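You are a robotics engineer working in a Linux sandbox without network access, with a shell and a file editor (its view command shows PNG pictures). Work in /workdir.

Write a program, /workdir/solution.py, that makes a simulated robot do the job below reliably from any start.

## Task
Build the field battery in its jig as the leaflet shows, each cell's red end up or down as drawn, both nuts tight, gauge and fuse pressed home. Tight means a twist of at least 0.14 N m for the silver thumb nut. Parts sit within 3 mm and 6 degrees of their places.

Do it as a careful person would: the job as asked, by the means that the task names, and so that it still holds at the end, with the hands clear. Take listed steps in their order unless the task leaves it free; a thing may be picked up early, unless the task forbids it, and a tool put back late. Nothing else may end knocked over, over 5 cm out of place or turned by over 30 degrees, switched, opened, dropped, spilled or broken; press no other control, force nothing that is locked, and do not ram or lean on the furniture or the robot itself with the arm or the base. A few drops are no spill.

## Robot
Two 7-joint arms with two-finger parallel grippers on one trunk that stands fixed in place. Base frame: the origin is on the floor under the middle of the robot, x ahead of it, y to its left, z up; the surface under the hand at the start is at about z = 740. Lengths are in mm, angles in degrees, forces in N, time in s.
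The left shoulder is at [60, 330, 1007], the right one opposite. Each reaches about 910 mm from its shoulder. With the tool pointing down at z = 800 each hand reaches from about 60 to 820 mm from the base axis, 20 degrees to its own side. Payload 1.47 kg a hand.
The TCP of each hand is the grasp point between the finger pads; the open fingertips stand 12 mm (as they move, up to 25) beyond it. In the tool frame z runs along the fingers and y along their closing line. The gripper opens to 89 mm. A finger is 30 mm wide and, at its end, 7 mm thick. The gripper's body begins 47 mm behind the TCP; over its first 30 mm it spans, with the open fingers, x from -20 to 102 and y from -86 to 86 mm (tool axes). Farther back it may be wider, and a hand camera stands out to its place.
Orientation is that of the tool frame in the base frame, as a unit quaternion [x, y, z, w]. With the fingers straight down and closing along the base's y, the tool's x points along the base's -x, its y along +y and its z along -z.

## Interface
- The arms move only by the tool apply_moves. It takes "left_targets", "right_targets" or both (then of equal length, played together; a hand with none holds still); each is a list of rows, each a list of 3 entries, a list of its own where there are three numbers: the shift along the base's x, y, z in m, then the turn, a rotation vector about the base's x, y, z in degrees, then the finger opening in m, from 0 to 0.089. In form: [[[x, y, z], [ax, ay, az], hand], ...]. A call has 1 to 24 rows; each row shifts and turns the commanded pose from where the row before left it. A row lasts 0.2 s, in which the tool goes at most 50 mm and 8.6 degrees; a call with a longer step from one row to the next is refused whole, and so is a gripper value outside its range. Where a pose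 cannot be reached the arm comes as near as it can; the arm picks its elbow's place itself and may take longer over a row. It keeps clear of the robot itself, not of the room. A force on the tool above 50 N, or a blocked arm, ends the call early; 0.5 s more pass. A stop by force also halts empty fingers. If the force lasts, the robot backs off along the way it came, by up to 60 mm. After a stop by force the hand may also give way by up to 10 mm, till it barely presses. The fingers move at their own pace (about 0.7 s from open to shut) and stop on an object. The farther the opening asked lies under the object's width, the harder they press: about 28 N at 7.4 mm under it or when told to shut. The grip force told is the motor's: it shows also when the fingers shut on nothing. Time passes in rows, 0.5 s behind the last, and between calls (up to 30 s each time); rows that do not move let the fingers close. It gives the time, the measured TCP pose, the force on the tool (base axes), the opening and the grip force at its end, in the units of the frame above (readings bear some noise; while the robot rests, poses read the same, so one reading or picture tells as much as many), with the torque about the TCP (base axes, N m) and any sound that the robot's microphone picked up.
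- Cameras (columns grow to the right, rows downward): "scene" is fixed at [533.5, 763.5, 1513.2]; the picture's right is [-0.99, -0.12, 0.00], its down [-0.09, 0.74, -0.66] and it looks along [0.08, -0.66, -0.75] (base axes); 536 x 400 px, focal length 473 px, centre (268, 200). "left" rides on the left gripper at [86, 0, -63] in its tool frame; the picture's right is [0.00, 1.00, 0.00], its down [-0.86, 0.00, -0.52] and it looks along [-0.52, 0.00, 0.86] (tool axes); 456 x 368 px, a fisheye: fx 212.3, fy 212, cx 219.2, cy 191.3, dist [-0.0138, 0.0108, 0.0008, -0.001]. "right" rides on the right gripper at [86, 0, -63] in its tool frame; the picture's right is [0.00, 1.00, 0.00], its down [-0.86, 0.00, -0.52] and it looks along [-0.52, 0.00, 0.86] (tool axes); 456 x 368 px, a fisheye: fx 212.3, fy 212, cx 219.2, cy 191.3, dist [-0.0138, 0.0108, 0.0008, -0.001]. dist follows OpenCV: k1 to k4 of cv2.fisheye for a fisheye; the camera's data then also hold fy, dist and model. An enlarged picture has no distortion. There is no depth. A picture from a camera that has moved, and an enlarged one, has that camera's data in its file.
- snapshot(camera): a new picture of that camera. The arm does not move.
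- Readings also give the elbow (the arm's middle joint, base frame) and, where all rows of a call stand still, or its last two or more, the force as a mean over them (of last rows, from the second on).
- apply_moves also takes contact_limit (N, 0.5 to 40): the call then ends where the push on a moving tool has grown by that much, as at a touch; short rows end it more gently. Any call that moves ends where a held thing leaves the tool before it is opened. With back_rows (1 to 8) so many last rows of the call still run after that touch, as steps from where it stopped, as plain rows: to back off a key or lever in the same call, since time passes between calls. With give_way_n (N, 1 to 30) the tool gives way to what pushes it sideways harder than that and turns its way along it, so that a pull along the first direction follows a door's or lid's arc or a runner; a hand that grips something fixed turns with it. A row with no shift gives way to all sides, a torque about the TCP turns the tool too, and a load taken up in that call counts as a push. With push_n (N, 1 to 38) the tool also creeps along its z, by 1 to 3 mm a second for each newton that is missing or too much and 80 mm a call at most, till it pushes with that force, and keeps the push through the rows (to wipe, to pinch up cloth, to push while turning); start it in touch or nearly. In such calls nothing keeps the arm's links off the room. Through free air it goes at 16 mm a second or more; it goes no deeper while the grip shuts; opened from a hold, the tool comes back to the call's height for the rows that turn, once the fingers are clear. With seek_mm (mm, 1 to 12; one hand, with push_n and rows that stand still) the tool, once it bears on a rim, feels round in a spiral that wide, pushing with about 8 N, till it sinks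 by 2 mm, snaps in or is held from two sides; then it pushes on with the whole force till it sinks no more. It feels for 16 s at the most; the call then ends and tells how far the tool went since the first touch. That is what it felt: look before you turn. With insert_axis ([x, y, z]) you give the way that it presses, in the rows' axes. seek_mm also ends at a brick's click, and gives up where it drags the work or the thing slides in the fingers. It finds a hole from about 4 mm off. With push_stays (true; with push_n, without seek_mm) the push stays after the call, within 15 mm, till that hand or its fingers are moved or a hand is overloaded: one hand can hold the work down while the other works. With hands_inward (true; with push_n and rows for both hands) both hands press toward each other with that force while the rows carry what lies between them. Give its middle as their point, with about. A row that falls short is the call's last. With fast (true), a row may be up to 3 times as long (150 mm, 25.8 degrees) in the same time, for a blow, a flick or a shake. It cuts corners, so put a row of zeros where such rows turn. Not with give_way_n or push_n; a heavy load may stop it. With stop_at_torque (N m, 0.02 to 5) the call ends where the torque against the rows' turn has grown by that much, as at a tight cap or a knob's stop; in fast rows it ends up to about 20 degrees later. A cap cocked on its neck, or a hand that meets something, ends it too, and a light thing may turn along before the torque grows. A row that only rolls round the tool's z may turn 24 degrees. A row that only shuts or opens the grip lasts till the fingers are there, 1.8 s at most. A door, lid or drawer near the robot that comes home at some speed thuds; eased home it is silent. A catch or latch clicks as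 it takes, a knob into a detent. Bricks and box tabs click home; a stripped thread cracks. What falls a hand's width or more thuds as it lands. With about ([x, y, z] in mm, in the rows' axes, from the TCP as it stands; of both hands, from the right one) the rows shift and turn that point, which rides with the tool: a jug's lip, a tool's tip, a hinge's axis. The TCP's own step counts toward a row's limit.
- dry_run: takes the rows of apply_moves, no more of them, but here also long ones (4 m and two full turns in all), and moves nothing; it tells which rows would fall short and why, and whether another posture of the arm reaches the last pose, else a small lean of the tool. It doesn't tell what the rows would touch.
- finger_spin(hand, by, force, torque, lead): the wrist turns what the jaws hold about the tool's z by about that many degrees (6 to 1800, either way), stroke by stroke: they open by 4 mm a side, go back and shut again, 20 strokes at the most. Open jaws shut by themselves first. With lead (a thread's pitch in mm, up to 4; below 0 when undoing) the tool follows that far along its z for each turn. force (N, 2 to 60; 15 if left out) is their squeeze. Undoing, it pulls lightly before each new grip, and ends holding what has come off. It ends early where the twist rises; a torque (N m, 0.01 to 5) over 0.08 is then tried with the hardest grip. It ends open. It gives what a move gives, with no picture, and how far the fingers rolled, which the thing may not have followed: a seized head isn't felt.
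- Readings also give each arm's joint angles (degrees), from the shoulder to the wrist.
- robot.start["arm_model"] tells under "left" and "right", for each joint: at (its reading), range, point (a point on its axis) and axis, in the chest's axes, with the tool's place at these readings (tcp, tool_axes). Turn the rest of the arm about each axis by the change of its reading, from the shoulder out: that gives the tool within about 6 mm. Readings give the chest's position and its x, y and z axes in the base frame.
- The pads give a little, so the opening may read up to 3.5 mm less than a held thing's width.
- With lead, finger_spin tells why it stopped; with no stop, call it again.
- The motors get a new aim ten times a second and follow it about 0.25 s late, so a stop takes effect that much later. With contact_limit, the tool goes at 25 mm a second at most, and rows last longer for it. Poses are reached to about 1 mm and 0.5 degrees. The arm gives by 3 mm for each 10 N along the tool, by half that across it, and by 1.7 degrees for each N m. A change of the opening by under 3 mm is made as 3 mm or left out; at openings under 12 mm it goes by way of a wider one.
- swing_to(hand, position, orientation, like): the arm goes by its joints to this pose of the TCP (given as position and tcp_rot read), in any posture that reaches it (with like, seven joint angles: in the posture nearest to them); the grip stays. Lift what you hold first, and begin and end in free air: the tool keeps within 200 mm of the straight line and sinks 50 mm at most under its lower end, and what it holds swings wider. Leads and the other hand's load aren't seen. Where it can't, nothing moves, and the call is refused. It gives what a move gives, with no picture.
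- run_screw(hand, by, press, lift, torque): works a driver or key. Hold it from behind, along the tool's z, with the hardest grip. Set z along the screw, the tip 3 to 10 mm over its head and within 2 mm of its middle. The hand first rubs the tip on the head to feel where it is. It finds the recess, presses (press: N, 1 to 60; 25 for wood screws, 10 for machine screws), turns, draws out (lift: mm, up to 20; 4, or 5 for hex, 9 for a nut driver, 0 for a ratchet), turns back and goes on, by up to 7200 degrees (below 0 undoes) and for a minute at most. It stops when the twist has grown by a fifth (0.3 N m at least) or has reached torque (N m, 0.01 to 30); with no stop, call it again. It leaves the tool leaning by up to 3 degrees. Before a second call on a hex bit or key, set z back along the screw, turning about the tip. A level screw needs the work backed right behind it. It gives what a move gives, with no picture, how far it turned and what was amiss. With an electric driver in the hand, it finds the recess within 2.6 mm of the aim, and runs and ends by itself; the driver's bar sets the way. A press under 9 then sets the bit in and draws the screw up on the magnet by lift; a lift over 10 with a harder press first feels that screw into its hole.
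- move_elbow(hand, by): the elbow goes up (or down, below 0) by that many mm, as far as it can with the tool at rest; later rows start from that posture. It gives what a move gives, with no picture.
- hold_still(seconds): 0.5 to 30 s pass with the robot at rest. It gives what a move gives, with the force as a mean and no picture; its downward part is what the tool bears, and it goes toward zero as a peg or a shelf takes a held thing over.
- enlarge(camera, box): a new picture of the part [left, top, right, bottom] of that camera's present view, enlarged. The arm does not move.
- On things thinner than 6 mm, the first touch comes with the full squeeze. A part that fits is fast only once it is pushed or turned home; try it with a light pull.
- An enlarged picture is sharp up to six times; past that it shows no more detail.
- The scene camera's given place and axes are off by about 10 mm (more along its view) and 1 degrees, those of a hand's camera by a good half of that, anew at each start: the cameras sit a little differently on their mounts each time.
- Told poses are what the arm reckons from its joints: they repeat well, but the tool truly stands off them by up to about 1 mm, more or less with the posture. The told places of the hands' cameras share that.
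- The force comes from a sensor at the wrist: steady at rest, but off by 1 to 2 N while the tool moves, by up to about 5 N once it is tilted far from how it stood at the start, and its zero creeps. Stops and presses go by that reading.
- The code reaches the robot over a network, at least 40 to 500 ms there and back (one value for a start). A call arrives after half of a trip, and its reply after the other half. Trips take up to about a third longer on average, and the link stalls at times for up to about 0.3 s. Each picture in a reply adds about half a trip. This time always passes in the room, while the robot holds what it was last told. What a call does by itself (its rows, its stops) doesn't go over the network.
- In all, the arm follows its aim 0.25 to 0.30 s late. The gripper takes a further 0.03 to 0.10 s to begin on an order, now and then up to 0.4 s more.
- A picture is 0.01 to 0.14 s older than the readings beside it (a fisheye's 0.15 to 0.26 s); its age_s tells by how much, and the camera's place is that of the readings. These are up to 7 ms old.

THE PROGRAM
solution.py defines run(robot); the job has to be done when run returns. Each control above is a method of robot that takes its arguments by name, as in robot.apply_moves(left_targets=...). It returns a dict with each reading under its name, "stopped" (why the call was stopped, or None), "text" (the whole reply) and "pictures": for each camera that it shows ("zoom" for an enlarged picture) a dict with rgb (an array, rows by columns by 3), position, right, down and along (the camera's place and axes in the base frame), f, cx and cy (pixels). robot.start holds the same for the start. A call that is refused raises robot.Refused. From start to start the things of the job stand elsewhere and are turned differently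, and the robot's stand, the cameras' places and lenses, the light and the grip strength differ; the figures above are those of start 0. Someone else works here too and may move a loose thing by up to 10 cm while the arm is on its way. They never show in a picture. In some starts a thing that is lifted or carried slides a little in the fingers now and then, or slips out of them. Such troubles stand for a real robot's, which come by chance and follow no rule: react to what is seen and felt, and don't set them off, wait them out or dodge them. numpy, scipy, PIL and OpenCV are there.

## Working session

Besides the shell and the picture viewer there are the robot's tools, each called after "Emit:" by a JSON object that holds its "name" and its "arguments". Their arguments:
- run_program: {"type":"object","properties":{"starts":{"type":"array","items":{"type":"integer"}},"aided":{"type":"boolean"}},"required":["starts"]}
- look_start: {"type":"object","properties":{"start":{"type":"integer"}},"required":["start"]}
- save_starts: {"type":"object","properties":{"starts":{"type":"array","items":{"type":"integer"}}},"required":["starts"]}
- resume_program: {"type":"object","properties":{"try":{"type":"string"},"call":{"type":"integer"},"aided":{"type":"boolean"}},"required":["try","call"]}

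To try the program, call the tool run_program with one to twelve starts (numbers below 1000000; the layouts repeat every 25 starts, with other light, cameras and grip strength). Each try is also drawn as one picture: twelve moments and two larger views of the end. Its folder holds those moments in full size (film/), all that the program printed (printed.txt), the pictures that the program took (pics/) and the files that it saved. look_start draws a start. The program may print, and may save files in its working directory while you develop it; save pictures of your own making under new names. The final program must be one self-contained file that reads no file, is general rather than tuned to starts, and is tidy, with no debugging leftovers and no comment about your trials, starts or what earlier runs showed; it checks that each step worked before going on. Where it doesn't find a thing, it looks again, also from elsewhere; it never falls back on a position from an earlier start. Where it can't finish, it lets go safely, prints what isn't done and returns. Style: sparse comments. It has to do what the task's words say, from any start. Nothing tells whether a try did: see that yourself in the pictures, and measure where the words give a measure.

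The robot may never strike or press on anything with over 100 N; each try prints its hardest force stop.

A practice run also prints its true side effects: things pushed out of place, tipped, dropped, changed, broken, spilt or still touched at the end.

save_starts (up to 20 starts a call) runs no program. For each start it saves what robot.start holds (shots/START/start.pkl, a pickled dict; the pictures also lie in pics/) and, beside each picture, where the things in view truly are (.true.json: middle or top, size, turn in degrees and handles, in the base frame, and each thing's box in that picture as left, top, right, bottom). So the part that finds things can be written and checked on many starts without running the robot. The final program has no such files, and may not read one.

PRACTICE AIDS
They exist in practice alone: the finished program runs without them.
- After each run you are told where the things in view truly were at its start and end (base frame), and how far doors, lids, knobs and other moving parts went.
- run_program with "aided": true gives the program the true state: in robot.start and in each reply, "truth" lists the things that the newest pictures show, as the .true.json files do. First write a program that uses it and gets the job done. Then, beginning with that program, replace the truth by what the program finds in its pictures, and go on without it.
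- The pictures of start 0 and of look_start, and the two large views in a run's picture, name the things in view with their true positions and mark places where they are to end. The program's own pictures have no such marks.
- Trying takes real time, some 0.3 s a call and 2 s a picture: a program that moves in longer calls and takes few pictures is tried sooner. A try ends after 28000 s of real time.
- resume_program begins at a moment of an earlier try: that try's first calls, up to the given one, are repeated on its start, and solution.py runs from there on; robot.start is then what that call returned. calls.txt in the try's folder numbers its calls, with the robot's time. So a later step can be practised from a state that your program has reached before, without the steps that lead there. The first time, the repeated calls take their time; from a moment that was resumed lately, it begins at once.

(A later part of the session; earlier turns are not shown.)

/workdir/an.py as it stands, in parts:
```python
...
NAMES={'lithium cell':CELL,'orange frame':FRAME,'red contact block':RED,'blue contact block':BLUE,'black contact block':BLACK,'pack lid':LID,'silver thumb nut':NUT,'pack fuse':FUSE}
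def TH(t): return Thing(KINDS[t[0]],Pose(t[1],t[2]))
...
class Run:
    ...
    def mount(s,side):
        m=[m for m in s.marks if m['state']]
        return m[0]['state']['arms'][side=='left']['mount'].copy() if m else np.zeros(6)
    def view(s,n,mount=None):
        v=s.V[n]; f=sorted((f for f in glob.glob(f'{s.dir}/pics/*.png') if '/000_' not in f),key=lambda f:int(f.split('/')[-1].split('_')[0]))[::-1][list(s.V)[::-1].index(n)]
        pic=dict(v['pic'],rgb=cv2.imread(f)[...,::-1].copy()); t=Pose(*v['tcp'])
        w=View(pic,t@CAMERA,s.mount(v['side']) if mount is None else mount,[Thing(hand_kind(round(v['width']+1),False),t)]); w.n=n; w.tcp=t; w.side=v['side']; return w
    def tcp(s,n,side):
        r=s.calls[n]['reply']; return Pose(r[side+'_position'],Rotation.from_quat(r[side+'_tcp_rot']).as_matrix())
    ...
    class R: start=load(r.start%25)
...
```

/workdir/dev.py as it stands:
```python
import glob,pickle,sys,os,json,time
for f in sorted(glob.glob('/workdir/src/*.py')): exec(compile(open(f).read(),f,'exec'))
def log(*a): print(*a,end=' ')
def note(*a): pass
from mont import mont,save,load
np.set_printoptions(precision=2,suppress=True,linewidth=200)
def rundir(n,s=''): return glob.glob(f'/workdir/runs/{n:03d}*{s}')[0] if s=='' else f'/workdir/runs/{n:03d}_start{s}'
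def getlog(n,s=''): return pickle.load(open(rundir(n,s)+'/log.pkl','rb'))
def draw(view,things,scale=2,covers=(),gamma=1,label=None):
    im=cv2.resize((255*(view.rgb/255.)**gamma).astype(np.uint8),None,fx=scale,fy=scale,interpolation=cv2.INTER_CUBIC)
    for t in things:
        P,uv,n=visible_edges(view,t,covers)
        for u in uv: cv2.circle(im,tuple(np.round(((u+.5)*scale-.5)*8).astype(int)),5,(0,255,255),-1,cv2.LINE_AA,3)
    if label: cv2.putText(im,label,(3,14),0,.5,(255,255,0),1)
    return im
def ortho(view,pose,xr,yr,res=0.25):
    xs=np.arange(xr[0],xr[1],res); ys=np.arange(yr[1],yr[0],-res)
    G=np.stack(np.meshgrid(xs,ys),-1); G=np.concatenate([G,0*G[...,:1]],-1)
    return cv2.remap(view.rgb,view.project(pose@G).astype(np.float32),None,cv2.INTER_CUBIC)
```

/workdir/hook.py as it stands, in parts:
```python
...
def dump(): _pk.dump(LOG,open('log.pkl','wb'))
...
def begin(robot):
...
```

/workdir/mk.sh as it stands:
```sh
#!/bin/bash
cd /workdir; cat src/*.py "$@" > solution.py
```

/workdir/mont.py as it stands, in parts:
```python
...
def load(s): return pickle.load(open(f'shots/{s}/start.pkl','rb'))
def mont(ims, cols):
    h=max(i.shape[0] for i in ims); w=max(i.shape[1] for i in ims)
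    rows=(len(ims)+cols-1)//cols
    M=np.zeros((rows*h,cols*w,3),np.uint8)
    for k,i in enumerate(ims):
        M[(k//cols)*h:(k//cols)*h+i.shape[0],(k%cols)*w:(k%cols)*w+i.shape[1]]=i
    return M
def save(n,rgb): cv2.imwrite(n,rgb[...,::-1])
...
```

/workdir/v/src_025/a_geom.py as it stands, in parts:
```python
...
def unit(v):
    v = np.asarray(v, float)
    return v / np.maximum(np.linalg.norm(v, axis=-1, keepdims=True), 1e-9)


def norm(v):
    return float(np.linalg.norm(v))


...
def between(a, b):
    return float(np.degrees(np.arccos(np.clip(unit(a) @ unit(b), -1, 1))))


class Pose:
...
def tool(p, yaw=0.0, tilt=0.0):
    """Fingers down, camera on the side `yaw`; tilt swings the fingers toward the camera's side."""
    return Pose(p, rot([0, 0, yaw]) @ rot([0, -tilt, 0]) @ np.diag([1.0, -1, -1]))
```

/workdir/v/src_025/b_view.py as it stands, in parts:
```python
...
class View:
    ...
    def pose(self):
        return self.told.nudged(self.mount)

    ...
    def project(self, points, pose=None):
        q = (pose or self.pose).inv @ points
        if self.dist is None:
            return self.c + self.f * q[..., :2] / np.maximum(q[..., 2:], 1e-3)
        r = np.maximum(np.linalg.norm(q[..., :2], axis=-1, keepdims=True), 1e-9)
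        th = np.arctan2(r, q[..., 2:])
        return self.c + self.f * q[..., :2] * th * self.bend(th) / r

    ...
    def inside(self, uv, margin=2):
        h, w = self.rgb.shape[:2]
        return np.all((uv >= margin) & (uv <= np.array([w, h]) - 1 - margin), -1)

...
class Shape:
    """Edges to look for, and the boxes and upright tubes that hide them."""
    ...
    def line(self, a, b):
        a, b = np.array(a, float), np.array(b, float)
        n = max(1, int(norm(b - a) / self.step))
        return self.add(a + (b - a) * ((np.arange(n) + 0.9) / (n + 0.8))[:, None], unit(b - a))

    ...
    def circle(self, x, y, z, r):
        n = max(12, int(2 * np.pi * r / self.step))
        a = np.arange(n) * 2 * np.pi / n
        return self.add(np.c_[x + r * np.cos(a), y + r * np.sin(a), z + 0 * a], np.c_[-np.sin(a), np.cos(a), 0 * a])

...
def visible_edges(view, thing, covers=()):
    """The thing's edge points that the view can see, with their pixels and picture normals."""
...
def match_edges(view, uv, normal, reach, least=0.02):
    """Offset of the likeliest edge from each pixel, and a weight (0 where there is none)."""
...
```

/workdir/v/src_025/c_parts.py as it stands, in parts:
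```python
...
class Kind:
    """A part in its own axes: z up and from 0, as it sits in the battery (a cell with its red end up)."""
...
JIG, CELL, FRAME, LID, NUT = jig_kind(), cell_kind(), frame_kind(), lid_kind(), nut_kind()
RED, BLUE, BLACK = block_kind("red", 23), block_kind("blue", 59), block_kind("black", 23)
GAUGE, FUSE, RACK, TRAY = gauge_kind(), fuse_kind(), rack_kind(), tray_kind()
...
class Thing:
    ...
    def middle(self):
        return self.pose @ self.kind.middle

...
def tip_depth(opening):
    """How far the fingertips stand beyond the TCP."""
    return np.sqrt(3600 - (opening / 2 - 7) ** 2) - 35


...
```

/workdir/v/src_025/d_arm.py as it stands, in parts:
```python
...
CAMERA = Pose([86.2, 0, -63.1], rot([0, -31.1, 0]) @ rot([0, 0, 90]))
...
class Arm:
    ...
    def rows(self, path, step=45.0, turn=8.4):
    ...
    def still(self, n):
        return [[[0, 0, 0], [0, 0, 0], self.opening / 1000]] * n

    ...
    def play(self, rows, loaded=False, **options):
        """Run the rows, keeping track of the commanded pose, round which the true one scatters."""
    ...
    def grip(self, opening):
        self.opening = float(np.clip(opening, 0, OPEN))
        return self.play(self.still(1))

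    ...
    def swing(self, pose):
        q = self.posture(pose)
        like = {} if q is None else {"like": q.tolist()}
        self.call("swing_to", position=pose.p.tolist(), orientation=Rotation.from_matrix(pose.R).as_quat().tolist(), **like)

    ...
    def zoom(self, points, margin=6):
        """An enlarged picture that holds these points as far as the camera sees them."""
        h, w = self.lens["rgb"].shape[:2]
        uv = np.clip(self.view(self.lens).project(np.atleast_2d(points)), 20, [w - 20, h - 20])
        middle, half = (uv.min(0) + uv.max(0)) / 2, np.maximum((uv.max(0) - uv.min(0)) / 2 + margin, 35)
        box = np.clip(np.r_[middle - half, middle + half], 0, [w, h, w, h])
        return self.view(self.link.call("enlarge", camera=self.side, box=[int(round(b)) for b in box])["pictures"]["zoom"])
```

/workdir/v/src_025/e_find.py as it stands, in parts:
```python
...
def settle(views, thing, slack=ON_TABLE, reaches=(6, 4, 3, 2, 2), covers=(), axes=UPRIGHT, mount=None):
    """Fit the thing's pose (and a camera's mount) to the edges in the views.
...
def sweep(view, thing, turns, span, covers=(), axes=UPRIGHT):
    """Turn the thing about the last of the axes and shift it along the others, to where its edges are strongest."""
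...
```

```bash
cd /workdir; cat > t14.py <<'E'
"error of the sights against the truth, in the hand's level axes (ahead, across), by distance"
from an import *
def errs(r):
    out=[]
    for f in r.fits:
        if tuple(f['slack'] or ())!=(5,5,0,0,0,5): continue
        n=f['views'][0]; t=TH(f['after']); T=[u for u in r.calls[n]['reply'].get('truth',[]) if NAMES.get(u['name']) is t.kind]
        if not T: continue
        e=min((t.middle-u['centre'] for u in T),key=lambda e:norm(e[:2]))
        if norm(e[:2])>8: continue
        v=r.V[n]; tcp=Pose(*v['tcp']); across=unit(tcp.R[:,1]*[1,1,0]); ahead=np.cross(Z,across)
        out.append((v['side'],n,t.kind.name,norm((tcp@CAMERA.p)-t.middle),e@ahead,e@across,between(tcp.R[:,2],-Z)))
    return out
if __name__=='__main__':
  for s in map(int,sys.argv[2:]):
    r=Run(int(sys.argv[1]),s); E=errs(r)
    for side in('left','right'):
        o=f'{s} {side:5}'
        for lo,hi in((0,150),(150,400)):
            a=np.array([e[4:6] for e in E if e[0]==side and lo<e[3]<hi])
            if len(a): o+=f'  n{len(a):3} ahead {np.median(a[:,0]):5.1f}±{a[:,0].std():.1f} across {np.median(a[:,1]):5.1f}±{a[:,1].std():.1f}'
        print(o)
E
python t14.py 25 5 6 7 8 11 15 20 21 23; python - <<'E'
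from an import *
r=Run(25,21); print([(n,v['side'],v['width'],v['pic'].get('model')) for n,v in r.V.items()][:40])
v=r.view(6); print(v.rgb.shape); save('v/y.png',mont([draw(r.view(6),[],2,gamma=.6),draw(r.view(704),[],2,gamma=.5)[:736]],2))
E
```

```text
5 left   n 31 ahead  -0.3±0.5 across  -1.9±0.4  n 15 ahead   0.4±0.5 across  -1.7±0.4
5 right  n 16 ahead  -1.7±0.6 across   0.6±0.4  n  8 ahead  -1.6±0.5 across   0.4±0.4
6 left   n 13 ahead  -0.2±0.3 across  -1.4±0.4  n 11 ahead  -0.2±0.3 across  -1.0±0.2
6 right  n 34 ahead  -1.8±0.8 across  -1.8±0.7  n 12 ahead  -1.3±1.2 across  -1.9±0.8
7 left   n  7 ahead  -0.3±0.3 across   0.3±0.3  n  5 ahead  -0.1±0.4 across   0.1±0.4
7 right  n 38 ahead   0.4±0.6 across  -1.1±0.5  n 18 ahead   0.3±0.5 across  -0.4±0.4
8 left   n 20 ahead  -1.4±1.0 across   0.9±0.6  n 14 ahead  -1.2±0.5 across   0.8±0.5
8 right  n 28 ahead   0.5±0.5 across  -0.0±0.4  n 12 ahead   0.7±0.4 across   0.0±0.4
11 left   n  6 ahead  -1.2±0.4 across  -0.4±0.3  n  6 ahead  -0.6±0.4 across  -0.2±0.3
11 right  n 44 ahead  -0.0±0.5 across  -1.3±0.4  n 18 ahead   0.1±0.3 across  -1.0±0.5
15 left   n 25 ahead  -0.4±0.4 across   0.4±0.3  n 17 ahead  -0.1±0.4 across   0.0±0.5
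15 right  n 37 ahead  -1.7±1.2 across  -0.6±0.4  n 14 ahead  -1.6±0.7 across  -0.3±0.4
20 left   n 33 ahead  -0.5±0.4 across   0.9±0.4  n 17 ahead  -0.4±0.3 across   0.6±0.4
20 right  n 20 ahead  -0.7±1.3 across   1.0±0.4  n  9 ahead  -0.5±0.6 across   0.8±0.2
21 left   n 30 ahead   0.9±1.5 across   2.8±0.7  n 17 ahead   1.1±0.2 across   2.2±0.8
21 right  n 17 ahead  -0.2±0.5 across  -0.1±0.4  n  7 ahead  -0.1±0.4 across   0.1±0.4
23 left   n 35 ahead  -0.6±0.9 across  -0.8±0.4  n 16 ahead  -0.6±0.4 across  -0.5±0.4
23 right  n 22 ahead   0.0±0.4 across  -0.5±0.3  n 10 ahead  -0.0±0.4 across  -0.3±0.3
[(3, 'right', 88.8, 'fisheye'), (6, 'left', 88.8, 'fisheye'), (9, 'right', 88.8, None), (12, 'right', 88.8, None), (14, 'right', 88.8, None), (16, 'right', 88.8, None), (17, 'right', 88.8, 'fisheye'), (19, 'right', 88.8, None), (21, 'right', 88.8, None), (23, 'right', 88.8, None), (25, 'right', 88.8, None), (27, 'right', 88.8, None), (29, 'right', 88.8, None), (33, 'left', 88.8, None), (36, 'left', 88.8, None), (38, 'left', 88.8, None), (40, 'left', 88.8, None), (41, 'left', 88.8, 'fisheye'), (43, 'left', 88.8, None), (45, 'left', 88.8, None), (47, 'left', 88.8, None), (49, 'left', 88.8, None), (51, 'left', 88.8, None), (53, 'left', 88.8, None), (57, 'right', 33.6, None), (59, 'right', 33.6, None), (61, 'right', 33.6, None), (66, 'right', 18.4, None), (70, 'right', 18.4, None), (72, 'right', 18.4, None), (77, 'right', 18.4, None), (83, 'left', 33.6, None), (85, 'left', 33.6, None), (87, 'left', 33.6, None), (92, 'left', 18.4, None), (96, 'left', 18.4, None), (98, 'left', 18.4, None), (103, 'left', 18.4, None), (107, 'left', 34.0, None), (109, 'left', 34.0, None)]
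(368, 456, 3)
```

View /workdir/v/y.png

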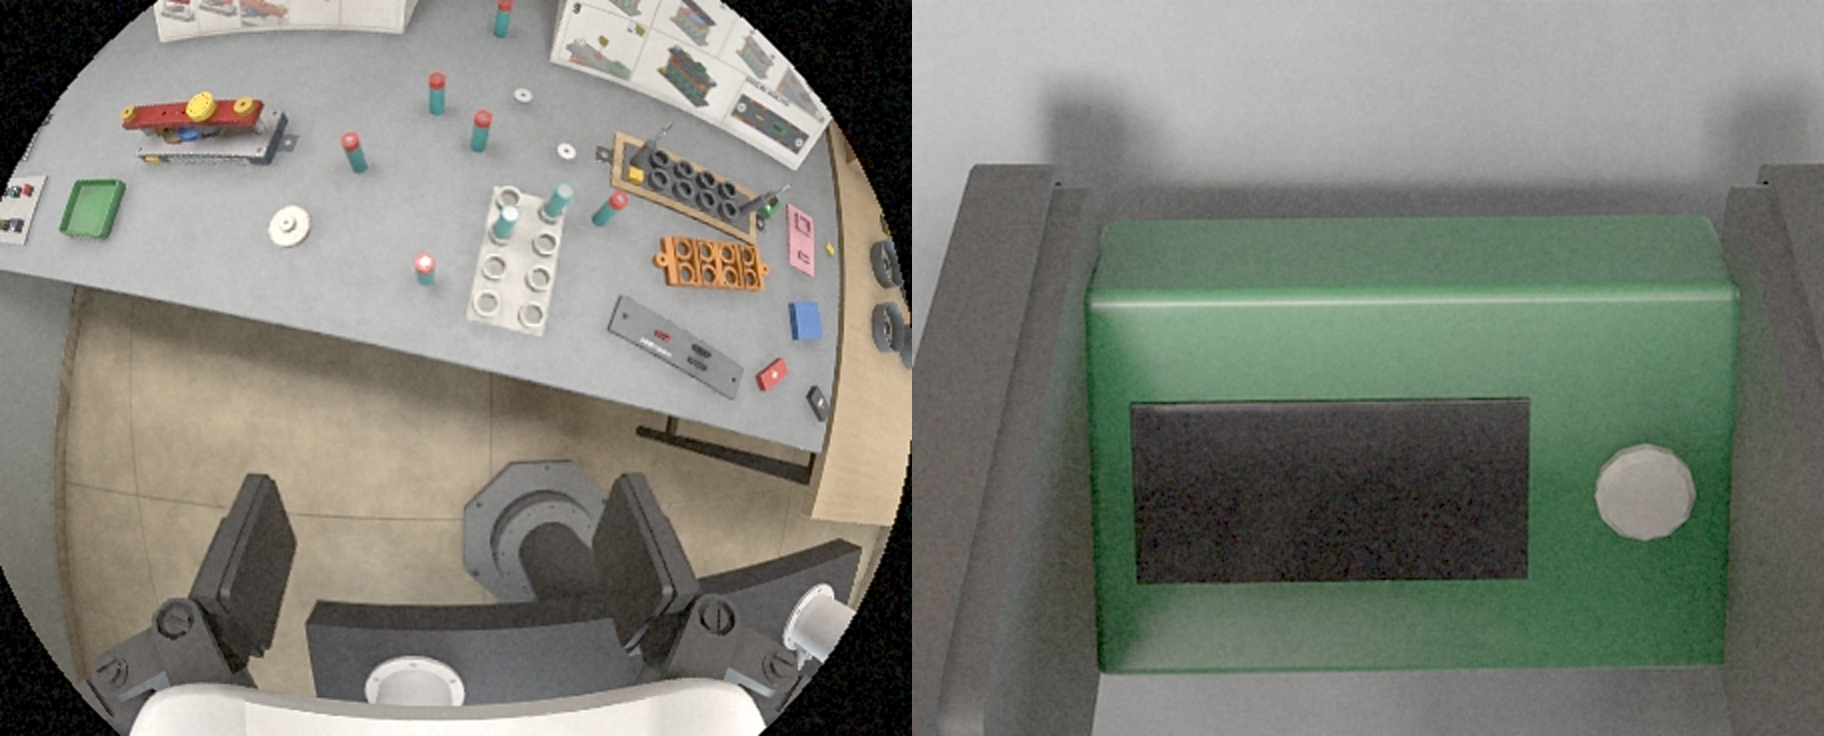

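```bash
cd /workdir; cat > probe3.py <<'E'
def run(robot):
    b,k=begin(robot)
    for arm in b.arms:
        arm.swing(tool([520, arm.sign*120, 930], 0, 45)); 
        for w in (89,55,24):
            arm.grip(w); arm.play(arm.still(2)); t=tip_depth(w)
            arm.zoom(arm.pose@[[x,y*(w/2+8),z] for x in(-15,15) for y in(-1,1) for z in(t,t-35)],4)
            for y in(-1,1): arm.zoom(arm.pose@[[x,y*(w/2+d),z] for x in(-15,15) for d in(0,8) for z in(t,t-35)],4)
        arm.grip(89); arm.swing(tool([330, arm.sign*400, 1050], 0, 0))
    dump()
E
./mk.sh hook.py probe3.py
```

```text
(no output)
```

Emit:
{"name": "run_program", "arguments": {"starts": [21,7], "aided": true}}

```text
start 21: the program ran to its end; ended at 38 s after 36 calls; force stops 0; side effects: none; picture: runs/026_start21/film.png
truly, at the start (base frame, mm): lithium cell middle [645.0, 117.0, 772.0], turned -11.0 degrees; lithium cell middle [704.0, 391.0, 772.0], turned 142.0 degrees; lithium cell middle [616.0, 234.0, 778.0], turned -103.0 degrees; lithium cell middle [933.0, 218.0, 772.0], turned 164.0 degrees; lithium cell middle [568.0, 314.0, 772.0], turned -154.0 degrees; lithium cell middle [785.0, 303.0, 772.0], turned -86.0 degrees; lithium cell middle [731.0, 255.0, 772.0], turned -150.0 degrees; lithium cell middle [644.0, 179.0, 778.0], turned -103.0 degrees; orange frame middle [604.0, -43.0, 749.0], turned 93.0 degrees; red contact block middle [469.0, -136.0, 747.0], turned 28.0 degrees; blue contact block middle [547.0, -216.0, 747.0], turned -84.0 degrees; black contact block middle [429.0, -246.0, 747.0], turned -44.0 degrees; pack lid middle [496.0, 18.0, 749.0], turned -114.0 degrees; silver thumb nut middle [727.0, 152.0, 746.0], turned 96.0 degrees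; silver thumb nut middle [808.0, 199.0, 746.0], turned -1.0 degrees; pack fuse middle [666.0, -308.0, 743.0], turned 57.0 degrees
truly, at the end (base frame, mm): lithium cell middle [645.0, 117.0, 772.0], turned -11.0 degrees; lithium cell middle [704.0, 391.0, 772.0], turned 142.0 degrees; lithium cell middle [616.0, 234.0, 778.0], turned -103.0 degrees; lithium cell middle [933.0, 218.0, 772.0], turned 164.0 degrees; lithium cell middle [568.0, 314.0, 772.0], turned -154.0 degrees; lithium cell middle [785.0, 303.0, 772.0], turned -86.0 degrees; lithium cell middle [731.0, 255.0, 772.0], turned -150.0 degrees; lithium cell middle [644.0, 179.0, 778.0], turned -103.0 degrees; orange frame middle [604.0, -43.0, 749.0], turned 93.0 degrees; red contact block middle [469.0, -136.0, 747.0], turned 28.0 degrees; blue contact block middle [547.0, -216.0, 747.0], turned -84.0 degrees; black contact block middle [429.0, -246.0, 747.0], turned -44.0 degrees; pack lid middle [496.0, 18.0, 749.0], turned -114.0 degrees; silver thumb nut middle [727.0, 152.0, 746.0], turned 96.0 degrees; silver thumb nut middle [808.0, 199.0, 746.0], turned -1.0 degrees; pack fuse middle [666.0, -308.0, 743.0], turned 57.0 degrees

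start 7: the program ran to its end; ended at 47 s after 36 calls; force stops 0; side effects: none; picture: runs/026_start7/film.png
truly, at the start (base frame, mm): lithium cell middle [562.0, 158.0, 772.0], turned -65.0 degrees; lithium cell middle [681.0, 140.0, 772.0], turned -24.0 degrees; lithium cell middle [575.0, 88.0, 778.0], turned -102.0 degrees; lithium cell middle [617.0, -25.0, 772.0], turned 24.0 degrees; lithium cell middle [683.0, 70.0, 772.0], turned -12.0 degrees; lithium cell middle [508.0, 199.0, 772.0], turned 170.0 degrees; lithium cell middle [783.0, 124.0, 772.0], turned 65.0 degrees; lithium cell middle [604.0, 32.0, 778.0], turned -102.0 degrees; orange frame middle [539.0, -145.0, 749.0], turned -103.0 degrees; red contact block middle [509.0, -296.0, 747.0], turned -167.0 degrees; blue contact block middle [485.0, -397.0, 747.0], turned -46.0 degrees; black contact block middle [433.0, -305.0, 747.0], turned 134.0 degrees; pack lid middle [453.0, -143.0, 749.0], turned -98.0 degrees; silver thumb nut middle [669.0, 12.0, 746.0], turned -145.0 degrees; silver thumb nut middle [789.0, 64.0, 746.0], turned -128.0 degrees; pack fuse middle [366.0, -246.0, 743.0], turned 87.0 degrees
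truly, at the end (base frame, mm): lithium cell middle [562.0, 158.0, 772.0], turned -65.0 degrees; lithium cell middle [681.0, 140.0, 772.0], turned -24.0 degrees; lithium cell middle [575.0, 88.0, 778.0], turned -102.0 degrees; lithium cell middle [617.0, -25.0, 772.0], turned 24.0 degrees; lithium cell middle [683.0, 70.0, 772.0], turned -12.0 degrees; lithium cell middle [508.0, 199.0, 772.0], turned 170.0 degrees; lithium cell middle [783.0, 124.0, 772.0], turned 65.0 degrees; lithium cell middle [604.0, 32.0, 778.0], turned -102.0 degrees; orange frame middle [539.0, -145.0, 749.0], turned -103.0 degrees; red contact block middle [509.0, -296.0, 747.0], turned -167.0 degrees; blue contact block middle [485.0, -397.0, 747.0], turned -46.0 degrees; black contact block middle [433.0, -305.0, 747.0], turned 134.0 degrees; pack lid middle [453.0, -143.0, 749.0], turned -98.0 degrees; silver thumb nut middle [669.0, 12.0, 746.0], turned -145.0 degrees; silver thumb nut middle [789.0, 64.0, 746.0], turned -128.0 degrees; pack fuse middle [366.0, -246.0, 743.0], turned 87.0 degrees
```

```bash
cd /workdir; python - <<'E'
from an import *
r=Run(26,7); ns=list(r.V); print([(n,r.V[n]['side'],r.V[n]['width']) for n in ns])
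ims=[draw(r.view(n),[],1.3,gamma=.55,label=str(n)) for n in (ns[1],ns[2],ns[3],ns[4],ns[6],ns[8])]
save('v/y.png',mont(ims,3))
E
```

```text
[(4, 'right', 88.8), (5, 'right', 88.8), (6, 'right', 88.8), (9, 'right', 54.8), (10, 'right', 54.8), (11, 'right', 54.8), (14, 'right', 24.0), (15, 'right', 24.0), (16, 'right', 24.0), (22, 'left', 88.8), (23, 'left', 88.8), (24, 'left', 88.8), (27, 'left', 54.8), (28, 'left', 54.8), (29, 'left', 54.8), (32, 'left', 24.0), (33, 'left', 24.0), (34, 'left', 24.0)]
```

View /workdir/v/y.png

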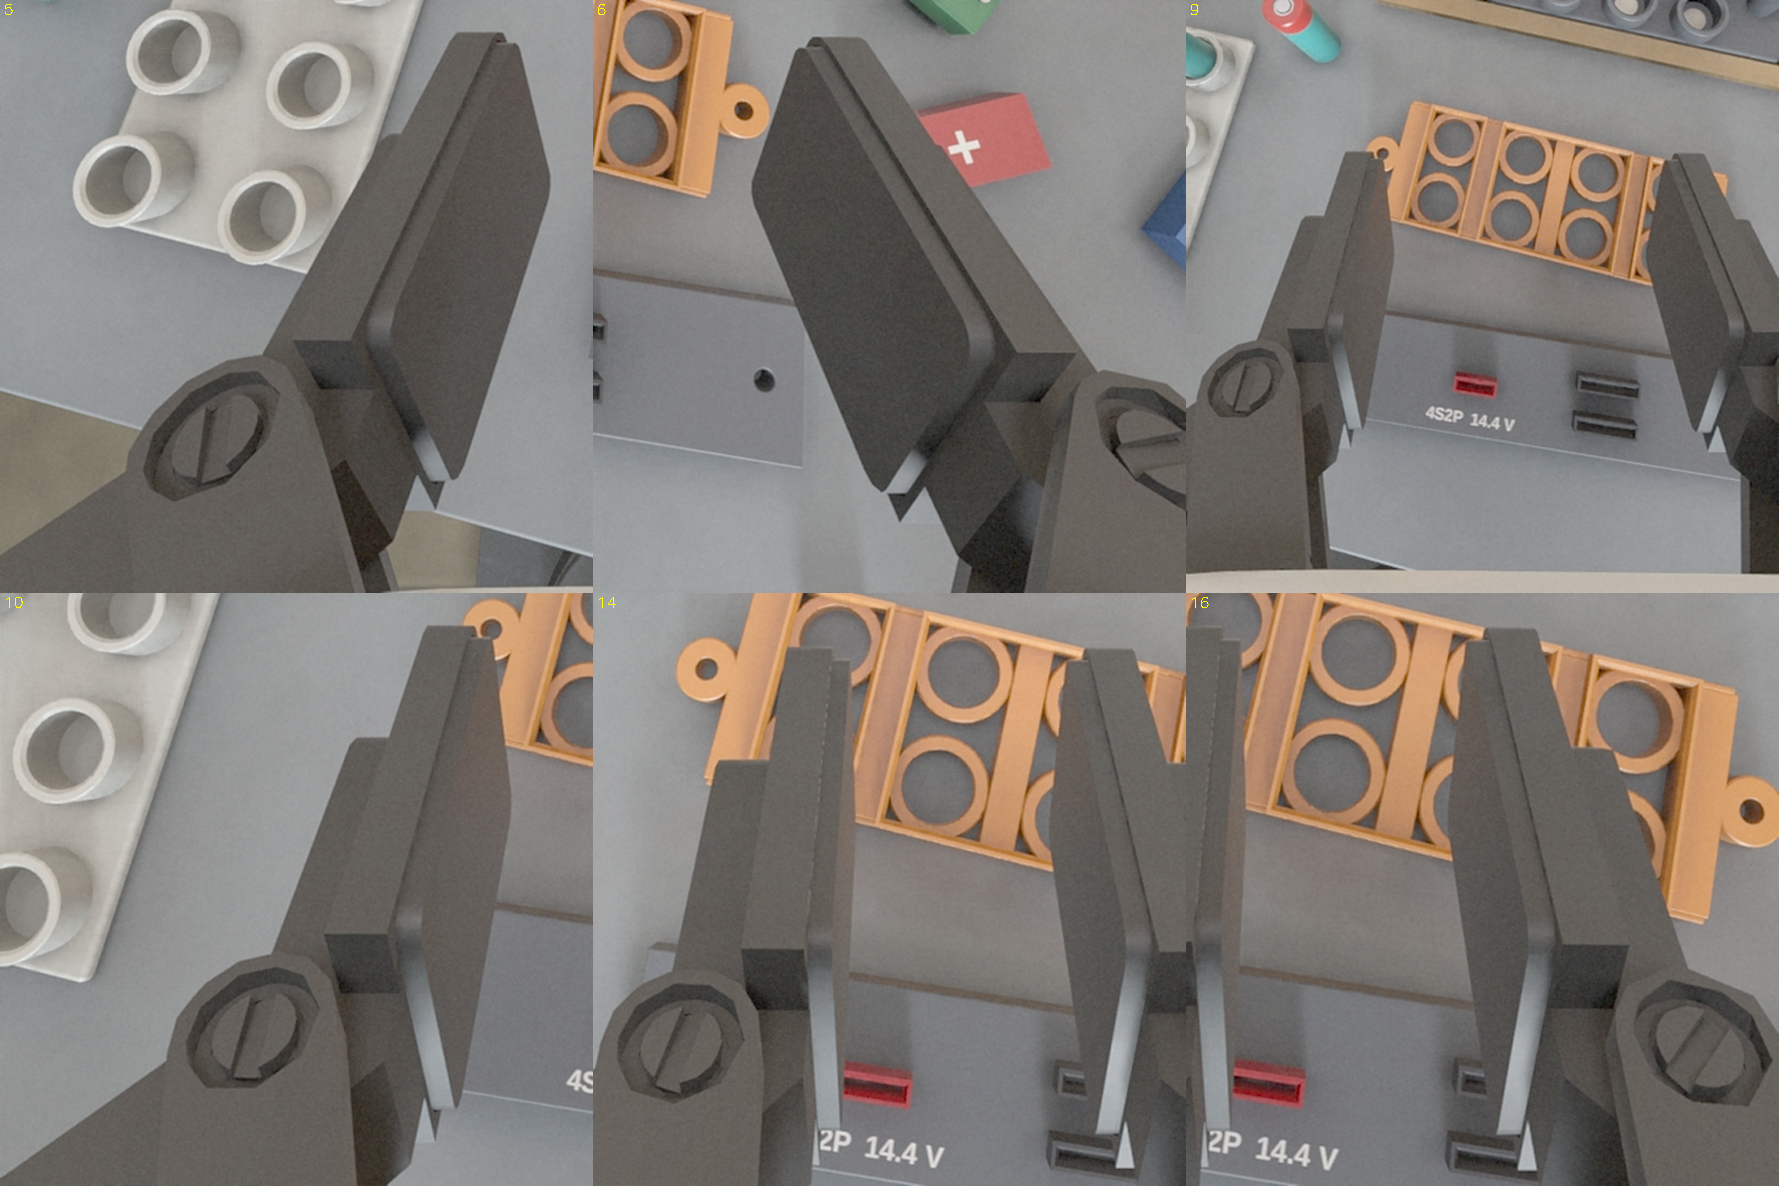

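```bash
cd /workdir; cat > t15.py <<'E'
from an import *
def lines(w,t,g):
    a,b,th,L,p,dy,dz=g; w=w/2+dy; t=t+dz; out=[]
    for j in(-1,1):
        out+=[([-a,j*w,t-5],[-a,j*w,t-34]),([-a+3,j*w,t-p],[a-3,j*w,t-p]),([b,j*(w+3),t],[b,j*(w+6.3),t]),([b,j*(w+th),t-2],[b,j*(w+th),t-14]),([b,j*(w+3),t-L],[b,j*(w+6.5),t-L])]
    return out
def pts(w,g,n=12):
    s=(np.arange(n)+.5)/n; P=[];T=[]
    for a,b in lines(w,tip_depth(w),g):
        a,b=np.array(a),np.array(b); P.append(a+s[:,None]*(b-a)); T.append(np.tile(unit(b-a),(n,1)))
    return np.concatenate(P),np.concatenate(T)
cams=[]
for s in(7,21):
    r=Run(26,s); r0=Run(25,s)
    for side in('right','left'):
        m=r0.mount(side); cams.append((m,m.copy(),[(r.view(n,m),v['width']) for n,v in r.V.items() if v['side']==side]))
cams[3][0][0]-=0
g=np.array([14.5,15,7,40,0.5,0,0.])
def match(reach):
    M=[]
    for k,(m,m0,V) in enumerate(cams):
        for v,w in V:
            P,T=pts(w,g); uv=v.project(v.tcp@P); d=unit(v.project(v.tcp@(P+.1*T))-uv); nrm=np.c_[-d[:,1],d[:,0]]
            sc=v.f[0]/100; off,wt=match_edges(v,uv,nrm,max(2,int(reach*sc)),0.04); wt=wt*v.inside(uv,3)
            M.append((v,w,uv+nrm*off[:,None],nrm,wt,sc))
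    return M
def setx(x,fixg):
    if not fixg: g[[0,2,3,4,5]]=x[:5]
    for k,(m,m0,V) in enumerate(cams): m[:]=x[5+6*k:11+6*k]
def res(x,M,fixg):
    setx(x,fixg); e=[((v.project(v.tcp@pts(w,g)[0])-uv)*n).sum(1)*wt/sc/.1 for v,w,uv,n,wt,sc in M]
    return np.concatenate(e+[(m-m0)/[2,2,2,.3,.3,.3] for m,m0,V in cams]+[1e-3*x[:5]])
if __name__=='__main__':
  for reach,fixg in((4,1),(3,1),(2,0),(1.5,0),(1,0),(.6,0),(.4,0)):
    M=match(reach); x=np.r_[g[[0,2,3,4,5]],np.concatenate([c[0] for c in cams])]
    x=least_squares(res,x,args=(M,fixg),loss='cauchy',f_scale=reach*3,max_nfev=8).x; e=res(x,M,fixg); print(reach,g,np.median(abs(e[e!=0]))*.1)
  for m,m0,V in cams: print(m,m-m0)
  for w0 in (88.8,54.8,24): print(w0,[round(float(np.median(np.concatenate([(((v.project(v.tcp@pts(w,g)[0])-uv)*n).sum(1)/sc)[k*12:k*12+12][wt[k*12:k*12+12]>.3] for v,w,uv,n,wt,sc in M if abs(w-w0)<1.5]))),2) for k in range(10)])
  ims=[]
  for v,w in [cams[3][2][i] for i in(0,1,3,6)]:
    im=draw(v,[],1.5,gamma=.6)
    for u in v.project(v.tcp@pts(w,g)[0]): cv2.circle(im,tuple(np.round(((u+.5)*1.5-.5)*8).astype(int)),8,(0,255,255),-1,cv2.LINE_AA,3)
    ims.append(im)
  save('v/y.png',mont(ims,2))
E
time python t15.py
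```

```text
4 [14.5 15.   7.  40.   0.5  0.   0. ] 0.3457134106247544
3 [14.5 15.   7.  40.   0.5  0.   0. ] 0.1856604561430915
2 [15.51 15.    6.93 37.87 -1.27 -0.01  0.  ] 0.07148040498607466
1.5 [15.55 15.    6.89 37.66 -1.24 -0.02  0.  ] 0.06468925003926729
1 [15.5  15.    6.9  37.54 -1.21 -0.03  0.  ] 0.05411445134564419
0.6 [15.45 15.    6.91 37.41 -1.18 -0.04  0.  ] 0.04323835376499096
0.4 [15.4  15.    6.94 37.41 -1.12 -0.04  0.  ] 0.03832008365289376
[-6.31 -0.37 -3.18  0.55 -0.62 -0.15] [ 1.46  0.92  3.17  0.35 -0.2  -0.59]
[ 2.87  0.38  5.99 -0.17 -0.5  -0.08] [-0.3  -0.33  2.76  0.11  0.05 -0.12]
[-4.67 -3.88 -3.39  0.07 -0.59 -0.32] [ 0.32 -0.13  3.63  0.03 -0.07  0.  ]
[-2.02 -7.33  3.6  -3.41  0.04  0.11] [-3.01 -4.01  5.24 -2.65  0.56  0.75]
88.8 [0.02, 0.0, -0.0, 0.01, 0.03, -0.02, -0.03, -0.01, -0.03, -0.01]
54.8 [-0.02, -0.03, -0.13, -0.03, -0.26, 0.02, 0.04, 0.12, 0.01, 0.28]
24 [-0.0, 0.01, 0.05, -0.01, 0.02, 0.0, -0.02, -0.06, 0.01, -0.02]
real	0m9.814s
user	0m14.383s
sys	0m0.088s
```

View /workdir/v/y.png

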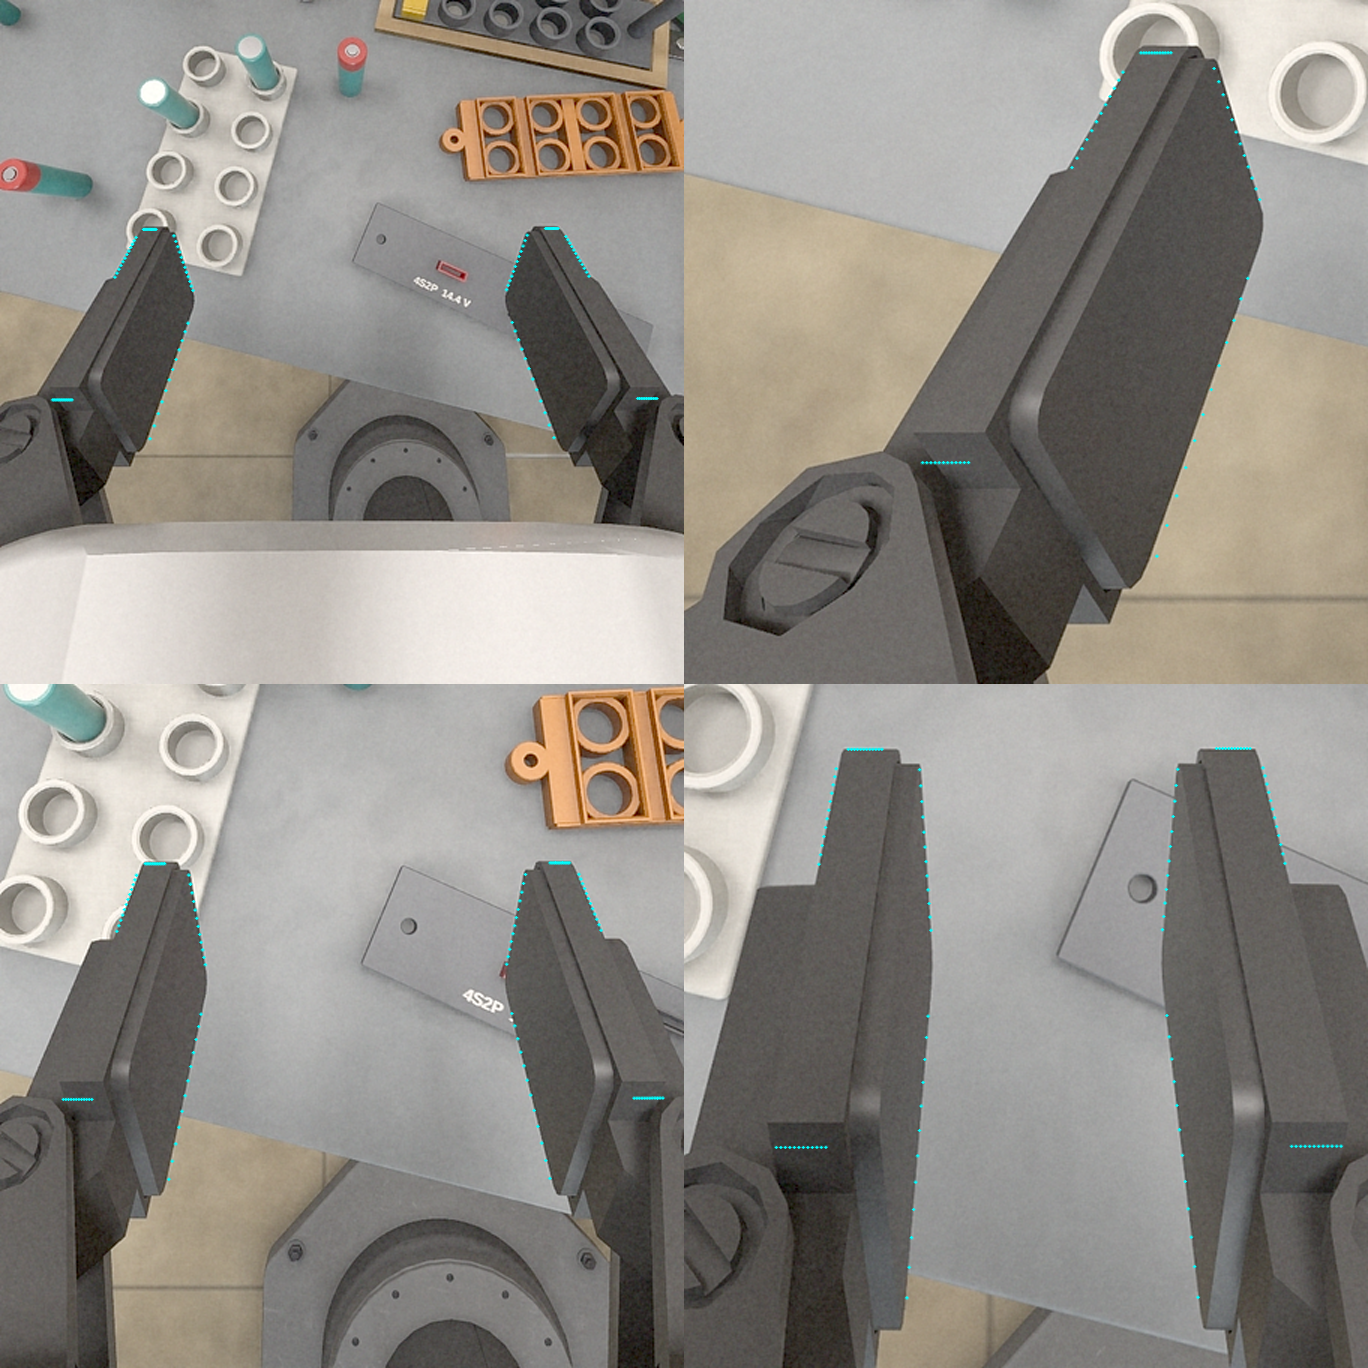

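```bash
cd /workdir; python - <<'E'
import re
s=open('t15.py').read()
s=s.replace("a,b,th,L,p,dy,dz=g; w=w/2+dy; t=t+dz","a,b,th,L,p,dy,dz=g; w=w/2+dy")
s=s.replace("([-a+3,j*w,t-p],[a-3,j*w,t-p]),([b,j*(w+3),t],[b,j*(w+6.3),t])","([-a+3,j*w,t],[a-3,j*w,t]),([b,j*(w+3),t-p],[b,j*(w+6.3),t-p])")
s=s.replace("g=np.array([14.5,15,7,40,0.5,0,0.])","g=np.array([15.4,15,6.95,38.5,1.1,0,0.])\nfor c,d in zip(cams,([1.46,1.5,2.2,.35,-.2,-.59],[-.3,.2,1.8,.1,0,-.1],[.3,.4,2.7,0,0,0],[-3,1,2,0,.5,.75])): c[0][:]+=d")
s=s.replace("((4,1),(3,1),(2,0)","((2,1),(2,1),(2,0)")
open('t15.py','w').write(s)
E
python t15.py
```

```text
2 [15.4  15.    6.95 38.5   1.1   0.    0.  ] 0.04058185208493194
2 [15.4  15.    6.95 38.5   1.1   0.    0.  ] 0.04097847580027851
2 [15.45 15.    6.93 38.4   1.14 -0.02  0.  ] 0.03876907398089783
1.5 [15.45 15.    6.93 38.4   1.13 -0.02  0.  ] 0.03829830510193018
1 [15.42 15.    6.94 38.39  1.1  -0.03  0.  ] 0.036701883634306945
0.6 [15.39 15.    6.96 38.41  1.07 -0.03  0.  ] 0.031803654756519216
0.4 [15.38 15.    6.96 38.42  1.06 -0.03  0.  ] 0.028451263993596588
[-6.28 -0.09 -4.08  0.41 -0.64 -0.14] [ 1.49  1.21  2.27  0.22 -0.21 -0.58]
[ 2.86  0.68  5.09 -0.31 -0.5  -0.08] [-0.3  -0.04  1.86 -0.03  0.05 -0.13]
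[-4.67 -3.62 -4.28 -0.08 -0.59 -0.32] [ 0.32  0.13  2.74 -0.11 -0.07  0.  ]
[-1.88 -1.57  0.21 -0.56 -0.06  0.05] [-2.87  1.75  1.85  0.19  0.46  0.69]
88.8 [0.01, 0.01, 0.0, 0.01, 0.01, -0.02, -0.01, 0.0, -0.01, -0.02]
54.8 [-0.02, -0.02, -0.1, -0.02, -0.26, 0.02, 0.04, 0.11, 0.02, 0.29]
24 [0.0, 0.0, 0.09, 0.01, 0.03, -0.0, -0.01, -0.06, -0.0, -0.02]
```

```bash
cd /workdir; cat > t16.py <<'E'
from an import *
from t14 import errs
def fkind(w,dx=0,dz=0):
    s,t,w=Shape(1.0),tip_depth(w)+dz,w/2
    for j in(-1,1):
        s.line([-15.4+dx,j*w,t-5],[-15.4+dx,j*w,t-34]).line([-12+dx,j*w,t],[12+dx,j*w,t]).line([15+dx,j*(w+7),t-2],[15+dx,j*(w+7),t-14])
        for z in (1.06,38.4): s.line([15+dx,j*(w+3),t-z],[15+dx,j*(w+6.4),t-z])
    k=Kind.__new__(Kind); k.shape=s; k.name='f'; k.middle=Z*t; k.patch=np.array([k.middle,k.middle]); return k
import pickle
out={}
for s in (5,6,7,8,11,15,20,21,23):
    r=Run(25,s)
    for side in('left','right'):
        m=r.mount(side); m0=m.copy()
        wide=[n for n,v in r.V.items() if v['side']==side and v['pic'].get('model')]
        close=[]
        for n,v in r.V.items():
            if v['side']==side and not v['pic'].get('model') and 20<v['width'] and r.calls[n]['reply'][side+'_grasp_force']<2 and 150<v['pic']['f']<900 and n>55: close.append(n)
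        V=[r.view(n,m) for n in wide+close[:60]]; W=[r.V[v.n]['width'] for v in V]
        for v in V: v.fingers=[]
        K=[Thing(fkind(w),v.tcp) for v,w in zip(V,W)]
        t=Thing(K[0].kind,K[0].pose); sweep(V[0],t,[0],4,(),V[0].pose.R); m[:3]-=V[0].told.R.T@(t.pose.p-K[0].pose.p)
        for reach,use in((2,2),(1.5,2),(1.2,99),(.8,99),(.5,99)):
            M=[]
            for v,k in list(zip(V,K))[:use]:
                P,uv,nr=visible_edges(v,k); sc=v.f[0]/110
                if len(P)>20: off,wt=match_edges(v,uv,nr,max(2,int(reach*sc)),.04); M.append((v,k.pose@P,uv+nr*off[:,None],nr,wt/sc/.1))
            def res(x): m[:]=x; return np.concatenate([((v.project(P)-uv)*n).sum(1)*w for v,P,uv,n,w in M]+[(x-m0)/[2,2,2,.1,.1,.1]])
            x=least_squares(res,m.copy(),loss='cauchy',f_scale=reach*2,max_nfev=6).x; e=res(x)
        print(s,side,len(M),m-m0,round(np.median(abs(e[e!=0]))*.1,3),flush=True); out[s,side]=(m.copy(),m0)
print(np.mean([a-b for a,b in out.values()],0),np.mean([a for a,b in out.values()],0)); pickle.dump(out,open('v/fm.pkl','wb'))
E
time python t16.py
```

```text
Traceback (most recent call last):
  File "/workdir/t16.py", line 18, in <module>
    if v['side']==side and not v['pic'].get('model') and 20<v['width'] and r.calls[n]['reply'][side+'_grasp_force']<2 and 150<v['pic']['f']<900 and n>55: close.append(n)
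                                                                           ~~~~~~~~~~~~~~~~~~~^^^^^^^^^^^^^^^^^^^^^
KeyError: 'left_grasp_force'

real	0m0.630s
user	0m0.728s
sys	0m0.037s
```

```bash
cd /workdir; sed -i "s/r.calls\[n\]\['reply'\]\[side+'_grasp_force'\]<2/r.calls[n-1].get('reply',{}).get(side+'_grasp_force',9)<2/" t16.py; time python t16.py
```

```text
5 left 7 [ 0.58  0.04  1.68 -0.01  0.03 -0.08] 0.051
5 right 9 [-0.76 -0.39  2.    0.29  0.15  0.37] 0.075
6 left 2 [ 1.05  0.48  2.8   0.14 -0.01 -0.74] 0.062
6 right 15 [ 1.53 -0.94  2.53 -0.01 -0.33  0.27] 0.077
7 left 3 [-0.35  0.12  2.07  0.02  0.09 -0.14] 0.075
7 right 19 [ 1.47  0.99  2.01  0.1  -0.22 -0.6 ] 0.062
8 left 4 [-2.23  0.14  1.51  0.44  0.54 -0.03] 0.053
8 right 13 [ 0.74  1.69  1.61  0.34 -0.27  0.24] 0.04
11 left 5 [ 0.25  0.27  2.15  0.24  0.15 -0.59] 0.054
11 right 21 [ 1.46  0.37  2.07 -0.01 -0.18 -0.59] 0.064
15 left 4 [-0.61  0.8   2.05  0.38  0.15  0.03] 0.058
15 right 24 [-0.37  0.94  2.75  0.98  0.2  -0.97] 0.084
20 left 7 [-0.62  1.91  1.66  1.   -0.05  0.6 ] 0.078
20 right 11 [-0.19  0.32  1.85  0.19 -0.09  0.33] 0.051
21 left 9 [-3.07  1.79  1.64  0.23  0.58  0.64] 0.062
21 right 8 [ 0.32  0.43  2.34  0.05 -0.07  0.  ] 0.054
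23 left 4 [ 0.67  0.15  2.35  0.06  0.04 -0.59] 0.033
23 right 11 [ 0.23  0.4   1.71  0.1  -0.07  0.09] 0.064
[ 0.01  0.53  2.04  0.25  0.04 -0.1 ] [-0.61  1.44  0.53  0.34 -0.23  0.  ]
real	0m4.130s
user	0m4.534s
sys	0m0.247s
```

```bash
cd /workdir; cat > t17.py <<'E'
from an import *
FM=pickle.load(open('v/fm.pkl','rb')); rows=[]
for s in (5,6,7,8,11,15,20,21,23):
    r=Run(25,s)
    for f in r.fits:
        if tuple(f['slack'] or ())!=(5,5,0,0,0,5): continue
        n=f['views'][0]; t=TH(f['after'])
        if t.kind not in(LID,FRAME,BLUE,GAUGE,RED) or t.bottom>743: continue
        v=r.view(n); z0=t.middle.copy(); d=norm(v.pose.p-z0)
        settle([v],t,(5,5,5,0,0,5),(4,3,2,2),[TH(c) for c in f['covers']])
        rows.append((t.kind.name,d,(t.middle-z0)@unit(z0-v.pose.p)))
for k in ('lid','frame','blue block','red block','gauge'):
    for lo,hi in((0,135),(135,180),(180,400)):
        a=[(d,e) for n,d,e in rows if n==k and lo<d<hi]
        if a: a=np.array(a); print(k,len(a),a[:,0].mean().round(),np.median(a[:,1]).round(2),a[:,1].std().round(2))
E
python t17.py
```

```text
lid 30 127.0 -1.12 0.61
lid 10 139.0 -0.55 1.14
lid 14 245.0 -1.44 0.82
frame 21 123.0 -0.65 0.7
frame 6 141.0 -0.45 0.5
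frame 9 241.0 -0.46 0.64
blue block 17 127.0 0.29 0.77
blue block 10 140.0 -0.7 0.71
blue block 9 243.0 -0.16 0.98
red block 14 128.0 -0.53 0.41
red block 14 142.0 -0.6 0.35
red block 10 241.0 -0.74 0.48
gauge 29 128.0 0.71 0.84
gauge 19 143.0 1.0 0.78
gauge 16 242.0 0.84 1.48
```

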